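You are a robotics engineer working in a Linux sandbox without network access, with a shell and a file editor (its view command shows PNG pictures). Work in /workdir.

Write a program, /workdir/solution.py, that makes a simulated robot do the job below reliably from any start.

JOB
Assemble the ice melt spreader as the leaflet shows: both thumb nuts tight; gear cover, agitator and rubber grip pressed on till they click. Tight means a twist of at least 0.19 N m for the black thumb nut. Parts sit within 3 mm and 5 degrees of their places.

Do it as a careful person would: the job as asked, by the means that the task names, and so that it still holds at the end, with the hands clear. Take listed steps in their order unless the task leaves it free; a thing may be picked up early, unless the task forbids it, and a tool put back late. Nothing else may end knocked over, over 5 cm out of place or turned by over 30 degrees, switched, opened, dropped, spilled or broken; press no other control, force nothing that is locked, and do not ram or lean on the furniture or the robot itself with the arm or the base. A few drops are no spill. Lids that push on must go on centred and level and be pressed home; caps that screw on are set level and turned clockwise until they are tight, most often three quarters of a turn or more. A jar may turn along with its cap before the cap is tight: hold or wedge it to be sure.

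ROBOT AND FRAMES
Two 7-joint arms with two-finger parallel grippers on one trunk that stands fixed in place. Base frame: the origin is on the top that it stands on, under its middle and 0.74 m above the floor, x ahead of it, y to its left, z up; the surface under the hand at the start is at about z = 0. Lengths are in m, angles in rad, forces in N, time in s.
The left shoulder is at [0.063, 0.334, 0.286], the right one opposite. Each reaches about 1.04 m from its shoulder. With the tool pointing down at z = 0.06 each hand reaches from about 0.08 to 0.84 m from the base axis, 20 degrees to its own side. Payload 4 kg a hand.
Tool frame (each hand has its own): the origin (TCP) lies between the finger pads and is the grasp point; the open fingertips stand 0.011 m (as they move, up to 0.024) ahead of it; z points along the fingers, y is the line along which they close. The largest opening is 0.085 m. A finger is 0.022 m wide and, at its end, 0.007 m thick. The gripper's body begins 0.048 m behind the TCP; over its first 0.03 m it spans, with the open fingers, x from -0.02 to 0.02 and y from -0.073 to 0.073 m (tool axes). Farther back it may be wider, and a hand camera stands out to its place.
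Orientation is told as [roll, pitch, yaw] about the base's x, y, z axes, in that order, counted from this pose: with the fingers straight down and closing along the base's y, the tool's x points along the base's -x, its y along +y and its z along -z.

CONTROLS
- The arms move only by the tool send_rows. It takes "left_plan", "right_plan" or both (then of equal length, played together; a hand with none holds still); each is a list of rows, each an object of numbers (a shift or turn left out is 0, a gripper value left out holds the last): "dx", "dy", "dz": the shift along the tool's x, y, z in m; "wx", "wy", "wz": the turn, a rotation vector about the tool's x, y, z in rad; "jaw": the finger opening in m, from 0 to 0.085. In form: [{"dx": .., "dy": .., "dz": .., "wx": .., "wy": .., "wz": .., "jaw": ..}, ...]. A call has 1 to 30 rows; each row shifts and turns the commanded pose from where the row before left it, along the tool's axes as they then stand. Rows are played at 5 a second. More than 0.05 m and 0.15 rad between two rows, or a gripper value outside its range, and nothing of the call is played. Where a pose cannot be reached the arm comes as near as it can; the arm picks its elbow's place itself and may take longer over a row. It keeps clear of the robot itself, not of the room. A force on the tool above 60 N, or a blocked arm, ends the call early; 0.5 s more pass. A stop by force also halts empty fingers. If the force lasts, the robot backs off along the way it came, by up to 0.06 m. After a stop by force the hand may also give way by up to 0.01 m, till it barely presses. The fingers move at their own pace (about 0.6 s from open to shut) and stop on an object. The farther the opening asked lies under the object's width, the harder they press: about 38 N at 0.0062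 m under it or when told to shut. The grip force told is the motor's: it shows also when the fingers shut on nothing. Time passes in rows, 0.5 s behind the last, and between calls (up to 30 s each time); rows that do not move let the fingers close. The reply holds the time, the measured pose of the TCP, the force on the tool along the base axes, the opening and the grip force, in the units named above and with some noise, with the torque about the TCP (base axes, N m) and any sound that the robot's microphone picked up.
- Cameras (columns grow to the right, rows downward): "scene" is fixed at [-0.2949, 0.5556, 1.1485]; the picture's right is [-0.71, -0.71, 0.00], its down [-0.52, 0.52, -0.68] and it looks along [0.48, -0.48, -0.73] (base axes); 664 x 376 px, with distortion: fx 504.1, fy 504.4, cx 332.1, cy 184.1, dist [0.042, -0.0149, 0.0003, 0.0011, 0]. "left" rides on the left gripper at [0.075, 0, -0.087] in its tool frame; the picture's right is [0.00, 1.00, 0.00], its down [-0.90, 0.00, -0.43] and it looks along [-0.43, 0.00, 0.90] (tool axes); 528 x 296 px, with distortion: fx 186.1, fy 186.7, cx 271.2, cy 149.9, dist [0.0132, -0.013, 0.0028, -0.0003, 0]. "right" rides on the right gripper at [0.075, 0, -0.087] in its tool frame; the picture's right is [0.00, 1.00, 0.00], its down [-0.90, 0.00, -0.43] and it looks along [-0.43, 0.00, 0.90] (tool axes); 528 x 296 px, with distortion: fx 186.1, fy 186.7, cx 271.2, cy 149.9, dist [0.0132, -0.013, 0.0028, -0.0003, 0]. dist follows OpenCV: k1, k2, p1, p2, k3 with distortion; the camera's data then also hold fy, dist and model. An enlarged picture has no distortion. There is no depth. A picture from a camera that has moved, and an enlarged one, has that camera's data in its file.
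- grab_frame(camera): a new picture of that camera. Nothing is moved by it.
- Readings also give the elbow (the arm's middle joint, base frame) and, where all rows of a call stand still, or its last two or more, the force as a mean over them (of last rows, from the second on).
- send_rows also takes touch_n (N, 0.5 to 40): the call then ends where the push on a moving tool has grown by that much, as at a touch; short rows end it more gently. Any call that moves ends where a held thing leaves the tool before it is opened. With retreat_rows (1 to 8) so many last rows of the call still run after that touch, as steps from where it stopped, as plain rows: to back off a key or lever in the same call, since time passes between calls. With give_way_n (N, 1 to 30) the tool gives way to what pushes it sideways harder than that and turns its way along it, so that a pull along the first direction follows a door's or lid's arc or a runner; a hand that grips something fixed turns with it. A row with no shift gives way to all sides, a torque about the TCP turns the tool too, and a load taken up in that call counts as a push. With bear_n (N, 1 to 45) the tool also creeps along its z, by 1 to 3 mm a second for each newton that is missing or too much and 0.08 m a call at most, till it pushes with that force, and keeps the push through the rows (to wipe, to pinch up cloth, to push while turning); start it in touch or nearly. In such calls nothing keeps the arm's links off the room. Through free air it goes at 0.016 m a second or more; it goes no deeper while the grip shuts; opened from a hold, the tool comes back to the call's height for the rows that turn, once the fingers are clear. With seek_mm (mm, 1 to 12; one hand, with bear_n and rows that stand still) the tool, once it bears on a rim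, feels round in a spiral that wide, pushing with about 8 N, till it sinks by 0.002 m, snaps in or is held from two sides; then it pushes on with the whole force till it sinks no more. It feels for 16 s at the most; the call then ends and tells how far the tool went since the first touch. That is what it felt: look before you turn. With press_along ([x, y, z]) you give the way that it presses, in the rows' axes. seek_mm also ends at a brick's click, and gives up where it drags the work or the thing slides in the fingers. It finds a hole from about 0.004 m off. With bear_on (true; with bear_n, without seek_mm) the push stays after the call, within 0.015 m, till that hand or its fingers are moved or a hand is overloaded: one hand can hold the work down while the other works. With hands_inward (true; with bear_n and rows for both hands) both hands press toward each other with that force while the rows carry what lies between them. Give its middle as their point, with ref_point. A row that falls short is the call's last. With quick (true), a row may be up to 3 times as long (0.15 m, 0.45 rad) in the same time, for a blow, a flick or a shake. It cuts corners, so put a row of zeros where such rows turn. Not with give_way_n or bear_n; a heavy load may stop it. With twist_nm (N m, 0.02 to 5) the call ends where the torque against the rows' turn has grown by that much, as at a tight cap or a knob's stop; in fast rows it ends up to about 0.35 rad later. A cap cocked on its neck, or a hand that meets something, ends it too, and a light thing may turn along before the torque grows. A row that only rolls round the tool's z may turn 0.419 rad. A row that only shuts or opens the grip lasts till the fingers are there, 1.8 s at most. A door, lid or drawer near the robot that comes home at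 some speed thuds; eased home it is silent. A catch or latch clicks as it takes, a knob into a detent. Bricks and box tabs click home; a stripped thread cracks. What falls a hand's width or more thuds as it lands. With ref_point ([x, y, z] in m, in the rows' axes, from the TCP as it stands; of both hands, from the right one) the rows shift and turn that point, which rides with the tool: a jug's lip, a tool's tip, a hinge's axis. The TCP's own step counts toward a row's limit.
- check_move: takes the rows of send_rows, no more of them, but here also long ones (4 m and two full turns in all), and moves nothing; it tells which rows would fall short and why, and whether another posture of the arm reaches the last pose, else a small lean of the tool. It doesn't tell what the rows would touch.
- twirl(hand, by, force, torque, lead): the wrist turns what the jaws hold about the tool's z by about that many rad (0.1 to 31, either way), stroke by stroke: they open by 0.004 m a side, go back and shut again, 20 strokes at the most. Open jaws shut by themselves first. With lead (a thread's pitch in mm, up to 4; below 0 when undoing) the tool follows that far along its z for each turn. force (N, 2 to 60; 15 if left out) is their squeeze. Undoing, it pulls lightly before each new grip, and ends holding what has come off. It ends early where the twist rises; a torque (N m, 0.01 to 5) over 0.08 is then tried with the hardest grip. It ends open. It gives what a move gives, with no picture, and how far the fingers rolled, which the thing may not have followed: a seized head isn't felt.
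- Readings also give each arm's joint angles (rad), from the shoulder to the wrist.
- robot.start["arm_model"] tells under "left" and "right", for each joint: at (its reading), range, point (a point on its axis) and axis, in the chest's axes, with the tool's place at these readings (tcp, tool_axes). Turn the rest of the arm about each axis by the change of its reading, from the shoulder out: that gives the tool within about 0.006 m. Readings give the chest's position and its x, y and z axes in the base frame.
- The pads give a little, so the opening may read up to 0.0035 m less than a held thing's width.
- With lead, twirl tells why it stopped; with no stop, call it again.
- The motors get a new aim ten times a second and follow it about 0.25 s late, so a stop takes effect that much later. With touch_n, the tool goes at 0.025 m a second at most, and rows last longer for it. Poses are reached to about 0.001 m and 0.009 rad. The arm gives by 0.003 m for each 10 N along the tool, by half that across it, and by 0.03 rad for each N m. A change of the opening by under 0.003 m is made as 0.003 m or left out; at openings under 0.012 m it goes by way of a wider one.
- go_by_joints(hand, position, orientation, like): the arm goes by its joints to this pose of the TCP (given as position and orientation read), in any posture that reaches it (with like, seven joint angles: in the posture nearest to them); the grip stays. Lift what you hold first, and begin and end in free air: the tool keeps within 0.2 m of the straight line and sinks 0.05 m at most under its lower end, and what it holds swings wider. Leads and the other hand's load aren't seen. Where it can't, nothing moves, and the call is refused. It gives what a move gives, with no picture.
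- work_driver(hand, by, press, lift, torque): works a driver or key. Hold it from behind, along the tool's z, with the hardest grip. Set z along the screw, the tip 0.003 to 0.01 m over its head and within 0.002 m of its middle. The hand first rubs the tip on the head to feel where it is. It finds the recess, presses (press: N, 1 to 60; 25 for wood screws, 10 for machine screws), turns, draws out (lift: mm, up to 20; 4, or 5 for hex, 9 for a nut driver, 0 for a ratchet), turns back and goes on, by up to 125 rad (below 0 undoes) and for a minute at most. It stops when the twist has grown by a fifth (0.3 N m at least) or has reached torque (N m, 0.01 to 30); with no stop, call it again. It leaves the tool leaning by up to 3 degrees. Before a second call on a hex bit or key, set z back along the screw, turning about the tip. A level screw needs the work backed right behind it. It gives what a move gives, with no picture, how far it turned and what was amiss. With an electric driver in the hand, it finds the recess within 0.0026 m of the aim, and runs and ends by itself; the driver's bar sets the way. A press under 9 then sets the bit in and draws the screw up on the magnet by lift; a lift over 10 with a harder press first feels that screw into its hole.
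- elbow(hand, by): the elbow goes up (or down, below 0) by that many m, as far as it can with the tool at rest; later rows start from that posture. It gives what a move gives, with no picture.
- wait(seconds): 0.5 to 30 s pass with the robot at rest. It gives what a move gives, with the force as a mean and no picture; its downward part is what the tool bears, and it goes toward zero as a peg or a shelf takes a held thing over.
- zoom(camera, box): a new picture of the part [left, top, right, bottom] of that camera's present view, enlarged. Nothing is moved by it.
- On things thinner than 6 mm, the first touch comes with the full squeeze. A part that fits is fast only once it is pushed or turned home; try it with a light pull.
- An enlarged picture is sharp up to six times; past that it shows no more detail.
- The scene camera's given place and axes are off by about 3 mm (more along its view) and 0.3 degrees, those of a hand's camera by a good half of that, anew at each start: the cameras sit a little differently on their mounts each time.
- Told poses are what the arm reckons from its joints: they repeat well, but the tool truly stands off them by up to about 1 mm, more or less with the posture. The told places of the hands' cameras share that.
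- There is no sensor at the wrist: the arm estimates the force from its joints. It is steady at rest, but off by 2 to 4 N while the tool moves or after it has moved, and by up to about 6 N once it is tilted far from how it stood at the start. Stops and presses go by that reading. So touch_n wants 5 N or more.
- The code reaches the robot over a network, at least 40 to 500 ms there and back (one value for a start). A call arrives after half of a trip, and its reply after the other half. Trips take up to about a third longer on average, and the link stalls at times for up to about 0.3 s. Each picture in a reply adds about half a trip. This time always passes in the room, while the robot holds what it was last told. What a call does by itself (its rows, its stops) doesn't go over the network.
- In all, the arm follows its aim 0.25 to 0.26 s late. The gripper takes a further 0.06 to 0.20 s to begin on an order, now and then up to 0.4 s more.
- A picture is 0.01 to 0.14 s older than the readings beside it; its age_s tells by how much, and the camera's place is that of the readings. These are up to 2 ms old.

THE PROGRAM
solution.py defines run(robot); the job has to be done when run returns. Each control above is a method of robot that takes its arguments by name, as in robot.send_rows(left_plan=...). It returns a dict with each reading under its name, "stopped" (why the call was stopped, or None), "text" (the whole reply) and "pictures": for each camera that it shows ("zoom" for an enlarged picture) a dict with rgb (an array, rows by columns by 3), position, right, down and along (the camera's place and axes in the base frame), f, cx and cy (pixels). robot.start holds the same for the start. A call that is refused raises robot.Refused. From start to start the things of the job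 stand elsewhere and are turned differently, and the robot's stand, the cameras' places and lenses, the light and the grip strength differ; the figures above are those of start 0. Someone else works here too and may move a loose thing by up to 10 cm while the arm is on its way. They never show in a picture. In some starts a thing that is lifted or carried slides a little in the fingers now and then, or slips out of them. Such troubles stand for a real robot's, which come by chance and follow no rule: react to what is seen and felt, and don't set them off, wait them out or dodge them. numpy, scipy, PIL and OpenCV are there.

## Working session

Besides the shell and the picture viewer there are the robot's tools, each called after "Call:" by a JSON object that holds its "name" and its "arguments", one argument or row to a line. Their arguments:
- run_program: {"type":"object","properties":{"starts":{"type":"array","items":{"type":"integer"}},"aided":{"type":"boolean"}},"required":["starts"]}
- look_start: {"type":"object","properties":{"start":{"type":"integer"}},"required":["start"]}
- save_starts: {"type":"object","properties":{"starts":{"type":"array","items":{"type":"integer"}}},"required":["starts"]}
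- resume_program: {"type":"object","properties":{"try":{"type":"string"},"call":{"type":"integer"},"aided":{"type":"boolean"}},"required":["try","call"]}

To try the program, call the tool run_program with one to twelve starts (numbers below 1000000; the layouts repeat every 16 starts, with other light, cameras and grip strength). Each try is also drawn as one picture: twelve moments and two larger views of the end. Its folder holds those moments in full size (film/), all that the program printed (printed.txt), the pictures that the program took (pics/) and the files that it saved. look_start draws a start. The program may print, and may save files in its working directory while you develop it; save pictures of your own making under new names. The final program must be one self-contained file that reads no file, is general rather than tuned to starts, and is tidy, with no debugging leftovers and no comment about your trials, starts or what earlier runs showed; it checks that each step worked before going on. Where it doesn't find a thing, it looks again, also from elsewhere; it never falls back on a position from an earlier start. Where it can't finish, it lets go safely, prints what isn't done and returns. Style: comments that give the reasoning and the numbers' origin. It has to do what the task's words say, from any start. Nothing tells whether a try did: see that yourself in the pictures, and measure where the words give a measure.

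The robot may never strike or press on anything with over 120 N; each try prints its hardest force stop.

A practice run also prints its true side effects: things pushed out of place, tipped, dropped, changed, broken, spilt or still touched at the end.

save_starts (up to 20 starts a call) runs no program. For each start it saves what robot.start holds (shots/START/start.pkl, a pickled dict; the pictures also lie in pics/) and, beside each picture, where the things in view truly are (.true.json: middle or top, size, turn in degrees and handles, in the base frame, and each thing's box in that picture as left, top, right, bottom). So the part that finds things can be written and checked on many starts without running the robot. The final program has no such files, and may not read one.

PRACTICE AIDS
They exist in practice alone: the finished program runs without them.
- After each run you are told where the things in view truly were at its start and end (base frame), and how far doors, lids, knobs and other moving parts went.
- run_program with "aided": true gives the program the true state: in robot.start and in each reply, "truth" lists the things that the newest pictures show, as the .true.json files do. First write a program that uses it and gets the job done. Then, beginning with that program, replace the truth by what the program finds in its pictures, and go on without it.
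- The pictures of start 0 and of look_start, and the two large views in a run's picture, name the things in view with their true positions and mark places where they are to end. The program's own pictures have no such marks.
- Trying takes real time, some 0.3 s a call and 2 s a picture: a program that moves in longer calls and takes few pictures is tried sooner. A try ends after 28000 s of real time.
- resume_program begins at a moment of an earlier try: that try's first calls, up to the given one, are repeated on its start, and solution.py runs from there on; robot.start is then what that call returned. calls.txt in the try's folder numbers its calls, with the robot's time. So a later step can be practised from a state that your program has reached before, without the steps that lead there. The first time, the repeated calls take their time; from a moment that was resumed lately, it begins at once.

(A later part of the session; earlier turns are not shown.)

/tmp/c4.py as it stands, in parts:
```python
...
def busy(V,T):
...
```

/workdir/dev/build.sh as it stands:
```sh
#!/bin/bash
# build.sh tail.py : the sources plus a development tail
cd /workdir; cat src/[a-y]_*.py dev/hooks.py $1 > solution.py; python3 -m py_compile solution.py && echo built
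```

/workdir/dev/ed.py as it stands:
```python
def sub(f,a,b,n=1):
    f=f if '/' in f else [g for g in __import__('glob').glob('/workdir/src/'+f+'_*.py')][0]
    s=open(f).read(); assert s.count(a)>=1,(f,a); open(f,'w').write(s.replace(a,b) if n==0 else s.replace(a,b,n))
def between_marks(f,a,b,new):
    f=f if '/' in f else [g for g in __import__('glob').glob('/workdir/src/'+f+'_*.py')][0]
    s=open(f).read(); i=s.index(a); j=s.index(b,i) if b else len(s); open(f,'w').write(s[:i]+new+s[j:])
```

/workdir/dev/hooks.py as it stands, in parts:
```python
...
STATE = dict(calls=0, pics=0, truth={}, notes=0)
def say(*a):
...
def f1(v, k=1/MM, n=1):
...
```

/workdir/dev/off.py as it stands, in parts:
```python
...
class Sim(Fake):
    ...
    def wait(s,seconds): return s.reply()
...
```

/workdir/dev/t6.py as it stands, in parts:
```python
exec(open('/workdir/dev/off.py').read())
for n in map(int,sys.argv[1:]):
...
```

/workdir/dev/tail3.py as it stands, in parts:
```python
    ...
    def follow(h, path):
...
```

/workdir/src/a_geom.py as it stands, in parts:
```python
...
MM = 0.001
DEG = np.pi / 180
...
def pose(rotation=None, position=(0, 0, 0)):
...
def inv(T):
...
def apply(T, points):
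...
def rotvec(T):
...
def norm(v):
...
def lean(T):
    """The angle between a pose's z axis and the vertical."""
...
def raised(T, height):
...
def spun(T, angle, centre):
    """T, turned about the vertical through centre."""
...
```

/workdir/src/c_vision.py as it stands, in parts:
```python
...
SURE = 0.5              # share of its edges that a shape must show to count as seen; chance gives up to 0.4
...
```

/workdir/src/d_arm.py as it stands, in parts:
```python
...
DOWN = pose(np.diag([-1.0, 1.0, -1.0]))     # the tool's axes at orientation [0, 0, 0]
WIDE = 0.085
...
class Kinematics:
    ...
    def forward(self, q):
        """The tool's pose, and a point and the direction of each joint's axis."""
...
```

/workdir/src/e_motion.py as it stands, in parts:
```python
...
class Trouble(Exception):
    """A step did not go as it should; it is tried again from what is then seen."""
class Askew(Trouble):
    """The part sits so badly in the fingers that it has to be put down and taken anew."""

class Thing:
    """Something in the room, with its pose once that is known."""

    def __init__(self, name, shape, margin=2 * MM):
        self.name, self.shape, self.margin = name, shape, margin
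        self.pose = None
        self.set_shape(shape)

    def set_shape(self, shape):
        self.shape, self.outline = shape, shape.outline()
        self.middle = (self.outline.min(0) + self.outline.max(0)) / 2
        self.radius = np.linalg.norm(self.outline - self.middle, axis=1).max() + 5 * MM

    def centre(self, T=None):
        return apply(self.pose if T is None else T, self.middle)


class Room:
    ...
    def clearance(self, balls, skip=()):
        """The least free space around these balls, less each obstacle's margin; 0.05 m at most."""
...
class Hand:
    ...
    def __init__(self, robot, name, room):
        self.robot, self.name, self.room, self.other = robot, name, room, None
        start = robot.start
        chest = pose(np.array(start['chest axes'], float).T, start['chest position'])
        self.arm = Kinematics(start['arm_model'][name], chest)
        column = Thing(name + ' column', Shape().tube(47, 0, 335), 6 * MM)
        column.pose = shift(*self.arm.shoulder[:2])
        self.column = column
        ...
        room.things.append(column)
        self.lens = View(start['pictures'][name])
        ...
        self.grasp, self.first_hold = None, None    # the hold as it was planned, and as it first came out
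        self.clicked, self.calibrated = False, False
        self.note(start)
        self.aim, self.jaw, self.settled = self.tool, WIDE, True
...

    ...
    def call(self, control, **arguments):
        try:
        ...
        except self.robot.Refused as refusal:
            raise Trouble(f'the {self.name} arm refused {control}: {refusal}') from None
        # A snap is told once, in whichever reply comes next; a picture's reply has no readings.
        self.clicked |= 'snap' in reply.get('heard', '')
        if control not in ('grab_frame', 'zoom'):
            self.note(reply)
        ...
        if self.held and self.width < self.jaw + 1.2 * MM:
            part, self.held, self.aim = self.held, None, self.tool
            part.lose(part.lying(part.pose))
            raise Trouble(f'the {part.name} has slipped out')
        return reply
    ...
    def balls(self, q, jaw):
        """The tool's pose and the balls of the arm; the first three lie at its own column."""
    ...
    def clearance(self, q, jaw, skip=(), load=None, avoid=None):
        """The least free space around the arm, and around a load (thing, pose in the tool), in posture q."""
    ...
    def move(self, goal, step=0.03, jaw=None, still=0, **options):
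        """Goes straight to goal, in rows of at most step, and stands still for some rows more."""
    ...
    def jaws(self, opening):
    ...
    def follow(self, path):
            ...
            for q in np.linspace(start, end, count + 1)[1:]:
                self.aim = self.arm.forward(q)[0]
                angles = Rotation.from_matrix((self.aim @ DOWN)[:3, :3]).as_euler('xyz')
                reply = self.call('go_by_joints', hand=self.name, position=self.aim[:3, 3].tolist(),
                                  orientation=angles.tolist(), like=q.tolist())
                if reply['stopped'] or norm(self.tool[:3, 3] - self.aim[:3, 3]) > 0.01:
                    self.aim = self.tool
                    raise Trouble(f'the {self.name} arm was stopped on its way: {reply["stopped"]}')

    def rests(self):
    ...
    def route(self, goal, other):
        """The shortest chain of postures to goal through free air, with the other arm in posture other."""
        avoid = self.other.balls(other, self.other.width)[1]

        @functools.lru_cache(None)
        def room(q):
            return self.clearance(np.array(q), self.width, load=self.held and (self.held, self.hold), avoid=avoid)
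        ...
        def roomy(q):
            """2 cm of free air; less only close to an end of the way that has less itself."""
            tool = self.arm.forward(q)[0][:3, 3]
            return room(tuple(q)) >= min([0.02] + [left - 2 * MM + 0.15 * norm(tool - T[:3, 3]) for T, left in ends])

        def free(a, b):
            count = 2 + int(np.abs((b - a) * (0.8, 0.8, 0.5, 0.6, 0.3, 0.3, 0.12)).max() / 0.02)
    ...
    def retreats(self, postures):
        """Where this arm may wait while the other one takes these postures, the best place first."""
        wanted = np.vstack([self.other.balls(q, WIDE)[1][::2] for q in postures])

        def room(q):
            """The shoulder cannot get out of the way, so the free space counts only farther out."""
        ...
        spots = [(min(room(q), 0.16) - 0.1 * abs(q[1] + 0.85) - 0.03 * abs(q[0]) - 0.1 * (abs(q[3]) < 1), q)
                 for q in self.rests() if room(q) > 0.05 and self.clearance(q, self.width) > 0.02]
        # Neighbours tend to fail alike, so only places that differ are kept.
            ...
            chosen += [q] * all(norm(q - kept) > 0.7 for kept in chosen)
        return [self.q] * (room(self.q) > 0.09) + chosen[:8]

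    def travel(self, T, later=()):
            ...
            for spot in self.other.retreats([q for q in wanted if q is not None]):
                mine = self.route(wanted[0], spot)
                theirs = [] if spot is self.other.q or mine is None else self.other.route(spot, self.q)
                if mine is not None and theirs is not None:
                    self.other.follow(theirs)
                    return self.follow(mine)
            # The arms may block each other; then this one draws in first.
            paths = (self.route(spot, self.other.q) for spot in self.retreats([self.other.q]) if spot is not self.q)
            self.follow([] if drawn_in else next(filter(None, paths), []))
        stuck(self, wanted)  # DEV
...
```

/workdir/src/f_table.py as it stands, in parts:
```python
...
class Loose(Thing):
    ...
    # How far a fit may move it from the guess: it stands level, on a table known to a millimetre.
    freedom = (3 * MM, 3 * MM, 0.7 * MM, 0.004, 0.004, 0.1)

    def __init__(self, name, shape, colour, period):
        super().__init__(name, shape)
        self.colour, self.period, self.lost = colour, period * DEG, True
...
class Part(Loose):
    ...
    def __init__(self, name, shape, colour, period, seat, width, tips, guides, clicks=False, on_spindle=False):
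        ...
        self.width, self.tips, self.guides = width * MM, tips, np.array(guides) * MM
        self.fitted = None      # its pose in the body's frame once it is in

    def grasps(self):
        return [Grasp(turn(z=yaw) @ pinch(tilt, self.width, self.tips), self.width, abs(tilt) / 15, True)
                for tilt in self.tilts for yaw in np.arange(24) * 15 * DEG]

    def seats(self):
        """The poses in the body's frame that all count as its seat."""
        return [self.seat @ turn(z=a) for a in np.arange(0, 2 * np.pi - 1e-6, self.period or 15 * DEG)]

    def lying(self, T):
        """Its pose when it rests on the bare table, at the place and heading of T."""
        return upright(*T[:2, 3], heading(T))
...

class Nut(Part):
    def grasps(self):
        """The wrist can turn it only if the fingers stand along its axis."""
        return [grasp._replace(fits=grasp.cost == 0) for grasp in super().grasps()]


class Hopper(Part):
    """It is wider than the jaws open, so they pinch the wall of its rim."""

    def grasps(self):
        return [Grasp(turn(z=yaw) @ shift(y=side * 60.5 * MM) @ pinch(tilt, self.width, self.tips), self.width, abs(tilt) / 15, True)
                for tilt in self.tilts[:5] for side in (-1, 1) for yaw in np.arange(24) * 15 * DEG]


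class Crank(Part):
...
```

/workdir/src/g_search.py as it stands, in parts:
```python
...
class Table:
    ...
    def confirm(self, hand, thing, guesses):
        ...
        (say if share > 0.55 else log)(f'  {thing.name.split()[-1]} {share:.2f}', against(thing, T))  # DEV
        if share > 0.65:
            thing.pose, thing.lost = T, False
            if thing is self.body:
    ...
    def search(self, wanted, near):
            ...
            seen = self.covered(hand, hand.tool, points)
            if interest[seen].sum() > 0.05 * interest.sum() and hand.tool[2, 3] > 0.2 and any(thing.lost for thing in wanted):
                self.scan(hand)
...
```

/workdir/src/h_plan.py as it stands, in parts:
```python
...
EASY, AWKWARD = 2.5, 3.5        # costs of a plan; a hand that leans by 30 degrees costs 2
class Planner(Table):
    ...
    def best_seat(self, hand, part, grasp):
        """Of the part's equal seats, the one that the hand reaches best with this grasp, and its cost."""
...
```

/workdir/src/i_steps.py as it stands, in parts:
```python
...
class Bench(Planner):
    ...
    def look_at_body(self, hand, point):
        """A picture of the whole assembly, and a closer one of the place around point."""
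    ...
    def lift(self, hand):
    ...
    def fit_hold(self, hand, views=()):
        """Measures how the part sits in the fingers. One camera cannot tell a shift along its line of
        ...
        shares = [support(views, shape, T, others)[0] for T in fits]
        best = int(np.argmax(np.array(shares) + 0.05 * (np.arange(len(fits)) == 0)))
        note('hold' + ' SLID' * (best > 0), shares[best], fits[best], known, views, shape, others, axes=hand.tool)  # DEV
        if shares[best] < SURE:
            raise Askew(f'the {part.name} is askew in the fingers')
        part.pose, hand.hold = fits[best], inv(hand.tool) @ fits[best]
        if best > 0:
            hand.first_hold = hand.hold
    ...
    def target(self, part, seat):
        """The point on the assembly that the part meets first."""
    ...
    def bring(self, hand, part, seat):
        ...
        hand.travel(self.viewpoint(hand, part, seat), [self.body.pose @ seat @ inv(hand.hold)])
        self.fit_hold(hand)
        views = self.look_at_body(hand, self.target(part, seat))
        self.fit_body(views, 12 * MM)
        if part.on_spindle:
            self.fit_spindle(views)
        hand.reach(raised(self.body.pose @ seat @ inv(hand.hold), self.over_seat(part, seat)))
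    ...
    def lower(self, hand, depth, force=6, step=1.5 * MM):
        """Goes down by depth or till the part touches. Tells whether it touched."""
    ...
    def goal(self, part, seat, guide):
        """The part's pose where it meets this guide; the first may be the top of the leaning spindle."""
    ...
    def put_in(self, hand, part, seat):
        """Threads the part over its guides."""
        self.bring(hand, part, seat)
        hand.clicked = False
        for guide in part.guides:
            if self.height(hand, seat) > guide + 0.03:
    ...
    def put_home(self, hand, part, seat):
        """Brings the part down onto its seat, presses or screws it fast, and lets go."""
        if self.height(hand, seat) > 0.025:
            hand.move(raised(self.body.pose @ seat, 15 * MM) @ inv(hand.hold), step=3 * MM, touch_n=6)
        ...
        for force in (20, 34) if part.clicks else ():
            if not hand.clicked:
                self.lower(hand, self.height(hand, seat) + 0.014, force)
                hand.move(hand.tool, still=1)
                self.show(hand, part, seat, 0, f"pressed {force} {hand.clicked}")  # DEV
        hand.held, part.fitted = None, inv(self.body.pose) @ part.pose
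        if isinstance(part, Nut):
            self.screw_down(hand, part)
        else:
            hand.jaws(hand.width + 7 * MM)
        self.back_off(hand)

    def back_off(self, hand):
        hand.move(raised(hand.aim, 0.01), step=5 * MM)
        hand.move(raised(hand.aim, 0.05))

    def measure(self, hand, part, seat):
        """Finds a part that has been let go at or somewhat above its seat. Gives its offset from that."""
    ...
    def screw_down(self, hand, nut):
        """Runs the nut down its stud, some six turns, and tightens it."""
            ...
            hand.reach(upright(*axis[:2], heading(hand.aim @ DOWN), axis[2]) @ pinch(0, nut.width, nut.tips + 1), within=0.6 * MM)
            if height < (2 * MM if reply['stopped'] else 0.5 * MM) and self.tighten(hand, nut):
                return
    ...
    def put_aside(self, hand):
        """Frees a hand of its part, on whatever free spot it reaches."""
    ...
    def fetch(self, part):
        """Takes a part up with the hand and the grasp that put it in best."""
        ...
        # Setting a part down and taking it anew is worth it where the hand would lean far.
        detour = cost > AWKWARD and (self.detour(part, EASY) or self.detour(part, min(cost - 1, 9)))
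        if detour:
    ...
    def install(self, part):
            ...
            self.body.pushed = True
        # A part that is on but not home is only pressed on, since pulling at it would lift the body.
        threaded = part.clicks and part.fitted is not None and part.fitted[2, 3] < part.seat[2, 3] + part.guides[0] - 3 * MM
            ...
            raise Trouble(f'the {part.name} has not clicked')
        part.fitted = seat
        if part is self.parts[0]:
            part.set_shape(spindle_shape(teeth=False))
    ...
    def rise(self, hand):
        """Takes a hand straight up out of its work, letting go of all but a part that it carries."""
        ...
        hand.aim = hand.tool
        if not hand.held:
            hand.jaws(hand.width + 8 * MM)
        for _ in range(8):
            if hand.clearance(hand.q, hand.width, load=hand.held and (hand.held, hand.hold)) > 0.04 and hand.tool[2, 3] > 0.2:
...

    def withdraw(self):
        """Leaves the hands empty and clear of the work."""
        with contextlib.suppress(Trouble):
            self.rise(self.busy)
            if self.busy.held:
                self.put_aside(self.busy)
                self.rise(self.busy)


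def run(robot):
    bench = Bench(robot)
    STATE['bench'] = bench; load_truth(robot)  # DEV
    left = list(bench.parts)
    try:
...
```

```bash
cd /workdir && cat > /tmp/e1.py <<'EOF'
import sys; sys.path.insert(0,'/workdir/dev')
from ed import *
# refusals and retreats
sub('e', "        self.clicked, self.calibrated = False, False\n", "        self.calibrated, self.refused = False, []   # refused: postures, each with that of the other arm\n")
sub('e', """        self.clicked |= 'snap' in reply.get('heard', '')
""", """        if self.held and 'snap' in reply.get('heard', ''):
            self.held.clicked = True
""")
sub('e', """                self.aim = self.arm.forward(q)[0]
                angles = Rotation.from_matrix((self.aim @ DOWN)[:3, :3]).as_euler('xyz')
                reply = self.call('go_by_joints', hand=self.name, position=self.aim[:3, 3].tolist(),
                                  orientation=angles.tolist(), like=q.tolist())
                if reply['stopped'] or norm(self.tool[:3, 3] - self.aim[:3, 3]) > 0.01:
                    self.aim = self.tool
                    raise Trouble(f'the {self.name} arm was stopped on its way: {reply["stopped"]}')
""", """                goal = self.arm.forward(q)[0]
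                angles = Rotation.from_matrix((goal @ DOWN)[:3, :3]).as_euler('xyz')
                try:
                    reply = self.call('go_by_joints', hand=self.name, position=goal[:3, 3].tolist(),
                                      orientation=angles.tolist(), like=q.tolist())
                except Refusal:
                    self.refused.append((q, self.other.q))
                    raise
                if reply['stopped'] or norm(self.tool[:3, 3] - goal[:3, 3]) > 0.01:
                    self.aim = self.tool
                    raise Trouble(f'the {self.name} arm was stopped on its way: {reply["stopped"]}')
                self.aim = goal
""")
sub('e', """class Thing:""", '''class Refusal(Trouble):
    """The robot would not make a move."""


class Thing:''')
sub('e', "raise Trouble(f'the {self.name} arm refused {control}", "raise Refusal(f'the {self.name} arm refused {control}")
sub('e', """        avoid = self.other.balls(other, self.other.width)[1]

        @functools""", """        avoid = self.other.balls(other, self.other.width)[1]
        refused = [q for q, theirs in self.refused if norm(theirs - other) < 0.3]

        @functools""")
sub('e', """            tool = self.arm.forward(q)[0][:3, 3]
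            return room""", """            tool = self.arm.forward(q)[0][:3, 3]
            if any(norm(q - bad) < min(0.2, 0.5 * norm(self.q - bad)) for bad in refused):
                return False
            return room""")
sub('e', """        wanted = np.vstack([self.other.balls(q, WIDE)[1][::2] for q in postures])
""", """        wanted = np.vstack([self.other.balls(q, WIDE)[1][::2] for q in postures])
        present = self.other.balls(self.other.q, WIDE)[1]
""")
sub('e', "if room(q) > 0.05 and self.clearance(q, self.width) > 0.02]", "if room(q) > 0.05 and self.clearance(q, self.width, avoid=present) > 0.02]")
sub('e', """                if mine is not None and theirs is not None:
                    self.other.follow(theirs)
                    return self.follow(mine)
""", """                if mine is not None and theirs is not None:
                    # The robot has its own idea of a free way; where it refuses one, the next is tried.
                    with contextlib.suppress(Refusal):
                        self.other.follow(theirs)
                        return self.follow(mine)
""")
sub('e', """        return [self.q] * (room(self.q) > 0.09) + chosen[:8]""", """        return [None] * (room(self.q) > 0.09) + chosen[:8]""")
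sub('e', '''"""Where this arm may wait while the other one takes these postures, the best place first."""''', '''"""Where this arm may wait while the other one takes these postures, the best place first.
        None stands for where it is."""''')
sub('e', """                mine = self.route(wanted[0], spot)
                theirs = [] if spot is self.other.q or mine is None else self.other.route(spot, self.q)""", """                mine = self.route(wanted[0], self.other.q if spot is None else spot)
                theirs = [] if spot is None or mine is None else self.other.route(spot, self.q)""")
sub('e', "if spot is not self.q)", "if spot is not None)")
# parts
sub('f', """    freedom = (3 * MM, 3 * MM, 0.7 * MM, 0.004, 0.004, 0.1)

    def __init__(self, name, shape, colour, period):""", """    freedom = (3 * MM, 3 * MM, 0.7 * MM, 0.004, 0.004, 0.1)
    plain = 0.72        # the share of its edges that tells it from anything else on the table

    def __init__(self, name, shape, colour, period):""")
sub('f', """        self.fitted = None      # its pose in the body's frame once it is in
""", """        self.fitted = None      # its pose in the body's frame once it is in
        self.clicked = False

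    def is_on(self):
        \"\"\"Whether it is so far on that it is only to be set right, since pulling might lift the body.\"\"\"
        height = np.inf if self.fitted is None else self.fitted[2, 3] - self.seat[2, 3]
        return self.clicked or height < (self.guides[-1] - 1.5 * MM if self.clicks else 5 * MM)

    def usable(self, hold):
        \"\"\"Whether it can be put in while it has this pose in the tool frame.\"\"\"
        return True
""")
sub('f', '''class Nut(Part):
    def grasps(self):
        """The wrist can turn it only if the fingers stand along its axis."""
        return [grasp._replace(fits=grasp.cost == 0) for grasp in super().grasps()]
''', '''class Nut(Part):
    """The wrist can turn it only if the fingers stand along its axis."""

    plain = 0.62        # its knurled rim is no clean edge

    def grasps(self):
        return [grasp._replace(fits=grasp.cost == 0) for grasp in super().grasps()]

    def is_on(self):
        return self.fitted is not None and self.fitted[2, 3] - self.seat[2, 3] < self.guides[0] + 2 * MM

    def usable(self, hold):
        return lean(hold @ DOWN) < 4 * DEG and norm(hold[:2, 3]) < 2.5 * MM
''')
sub('g', "        if share > 0.65:\n", "        if share > thing.plain:\n")
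sub('g', """            if interest[seen].sum() > 0.05 * interest.sum() and hand.tool[2, 3] > 0.2 and any(thing.lost for thing in wanted):""",
 """            if interest[seen].sum() > 0.1 * interest.sum() and hand.tool[2, 3] > 0.2 and any(thing.lost for thing in wanted):""")
# steps
sub('i', "np.array(shares) + 0.05 * (np.arange(len(fits)) == 0)", "np.array(shares) + 0.1 * (np.arange(len(fits)) == 0)")
sub('i', """        if shares[best] < SURE:
            raise Askew(f'the {part.name} is askew in the fingers')
        part.pose, hand.hold = fits[best], inv(hand.tool) @ fits[best]
""", """        if shares[best] < SURE:
            raise Askew(f'the {part.name} is askew in the fingers')
        part.pose, hand.hold = fits[best], inv(hand.tool) @ fits[best]
""")
sub('i', """        self.fit_hold(hand)
        views = self.look_at_body(hand, self.target(part, seat))
""", """        self.fit_hold(hand)
        if not part.usable(hand.hold):
            raise Askew(f'the {part.name} has slid in the fingers')
        views = self.look_at_body(hand, self.target(part, seat))
""")
sub('i', "        hand.clicked = False\n", "")
sub('i', "            if not hand.clicked:", "            if not part.clicked:")
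sub('i', "{hand.clicked}", "{part.clicked}")
sub('i', '''presses or screws it fast, and lets go."""''', '''presses or screws it fast, and lets go.
        Gives the height above the seat at which it was felt to stop."""''')
sub('i', """        hand.held, part.fitted = None, inv(self.body.pose) @ part.pose
        if isinstance(part, Nut):
            self.screw_down(hand, part)
        else:
            hand.jaws(hand.width + 7 * MM)
        self.back_off(hand)

    def back_off(self, hand):
        hand.move(raised(hand.aim, 0.01), step=5 * MM)
        hand.move(raised(hand.aim, 0.05))
""", """        felt = self.height(hand, seat)
        hand.held, part.fitted = None, inv(self.body.pose) @ part.pose
        if isinstance(part, Nut):
            self.screw_down(hand, part)
        else:
            hand.jaws(hand.width + 7 * MM)
        hand.move(raised(hand.aim, 0.01), step=5 * MM)
        hand.move(raised(hand.aim, 0.05))
        return felt
""")
sub('i', "if height < (2 * MM if reply['stopped'] else 0.5 * MM)", "if height < (4 * MM if reply['stopped'] else 0.5 * MM)")
sub('i', "detour = cost > AWKWARD and (self.detour", "detour = cost > AWKWARD and not part.is_on() and (self.detour")
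between_marks('i', "        # A part that is on but not home is only pressed on", "        part.fitted = seat\n", """        was_on = part.is_on()
        if not self.busy.held:
            self.fetch(part)
        hand = self.busy
        cost, seat = self.best_seat(hand, part, hand.grasp)
        if was_on:
            seat = min(part.seats(), key=lambda seat: norm(rotvec(inv(self.body.pose @ seat) @ part.pose)))
            angle = rotvec(self.body.pose @ seat @ inv(part.pose))[2] if part.period else 0
            hand.move(spun(hand.aim, angle, part.pose[:3, 3]), touch_n=8)
        elif cost == np.inf:
            raise Askew(f'the {part.name} cannot be put in as it is held')
        else:
            self.lift(hand)
            self.put_in(hand, part, seat)
        felt = self.put_home(hand, part, seat)
        offset, turned = self.measure(hand, part, seat)
        say(f'checked {f1(offset)} rot {f1(turned, 1 / DEG)}')  # DEV
        if part.clicks and not part.clicked:
            raise Trouble(f'the {part.name} has not clicked')
        # Touch tells the height to 2 mm and a look from above to 3 mm, whereas a part that has caught
        # on something stands at least 6 mm too high.
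        low = part.clicked or (min(felt, offset[2]) < 3 * MM and offset[2] < 6 * MM)
        if not low or norm(offset[:2]) > 2.5 * MM:
            raise Trouble(f'the {part.name} is not home')
        if part.period and abs(turned[2]) > (4 if was_on else 2.8) * DEG:
            raise Trouble(f'the {part.name} is turned')
""")
between_marks('i', "    def withdraw(self):", "\n\ndef run(robot)", '''    def withdraw(self):
        """Leaves the hands empty and clear of the work."""
        hand = self.busy
        with contextlib.suppress(Trouble):
            self.rise(hand)
            if hand.held:
                self.put_aside(hand)
        with contextlib.suppress(Trouble):
            if hand.held:
                self.lower(hand, hand.tool[2, 3], step=5 * MM)
                hand.held = None
            self.rise(hand)
''')
sub('i', """        if not hand.held:
            hand.jaws(hand.width + 8 * MM)
""", """        if hand.held and hand.held.clicked:
            hand.held.fitted, hand.held = inv(self.body.pose) @ hand.held.pose, None
        if not hand.held:
            hand.jaws(hand.width + 8 * MM)
""")
sub('e', """            part, self.held, self.aim = self.held, None, self.tool
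""", """            part, self.held, self.aim = self.held, None, self.tool
            dropped(self, part, reply)  # DEV
""")
EOF
python3 /tmp/e1.py && cat >> dev/hooks.py <<'EOF'
def dropped(hand, part, reply):
    b = STATE.get('bench')
    say('DROPPED', part.name, 'at', f1(part.centre(), n=0), 'from body', f1(apply(inv(b.body.pose), part.centre()), n=0), [f.name for f in traceback.extract_stack()[-7:-2]])
    for c in ('scene', hand.name):
        hand.robot.wait(seconds=1)
        for t in hand.robot.grab_frame(camera=c).get('truth', []):
            if t['name'] == part.name: say('  LANDED', c, f1(t['centre'], n=0), 'tilt', t.get('tilt'), 'yaw', t['yaw'])
EOF
sed -n '/def withdraw/,$p' src/i_steps.py | head -30; grep -n "hand.clicked\|back_off\|h.clicked" src/*.py dev/*.py; dev/build.sh dev/tail0.py
```

```text
    def withdraw(self):
        """Leaves the hands empty and clear of the work."""
        hand = self.busy
        with contextlib.suppress(Trouble):
            self.rise(hand)
            if hand.held:
                self.put_aside(hand)
        with contextlib.suppress(Trouble):
            if hand.held:
                self.lower(hand, hand.tool[2, 3], step=5 * MM)
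                hand.held = None
            self.rise(hand)


def run(robot):
    bench = Bench(robot)
    STATE['bench'] = bench; load_truth(robot)  # DEV
    left = list(bench.parts)
    try:
        bench.find_leaflet()
        bench.search(bench.missing(), apply(bench.leaflet.pose, (-0.35, 0, 0)))
        while left:
            bench.fit(left[0])
            left.pop(0)
    except Trouble as trouble:
        print(f'Given up, as {trouble}. Not fitted: {", ".join(part.name for part in left)}.')
    else:
        print('The spreader is assembled.')
    bench.withdraw()
built
```

```bash
cd /workdir && sed -i "s/        hand.robot.wait(seconds=1)/        hand.robot.wait(seconds=1); STATE['calls'] += 2/" dev/hooks.py && dev/build.sh dev/tail0.py
```

```text
built
```

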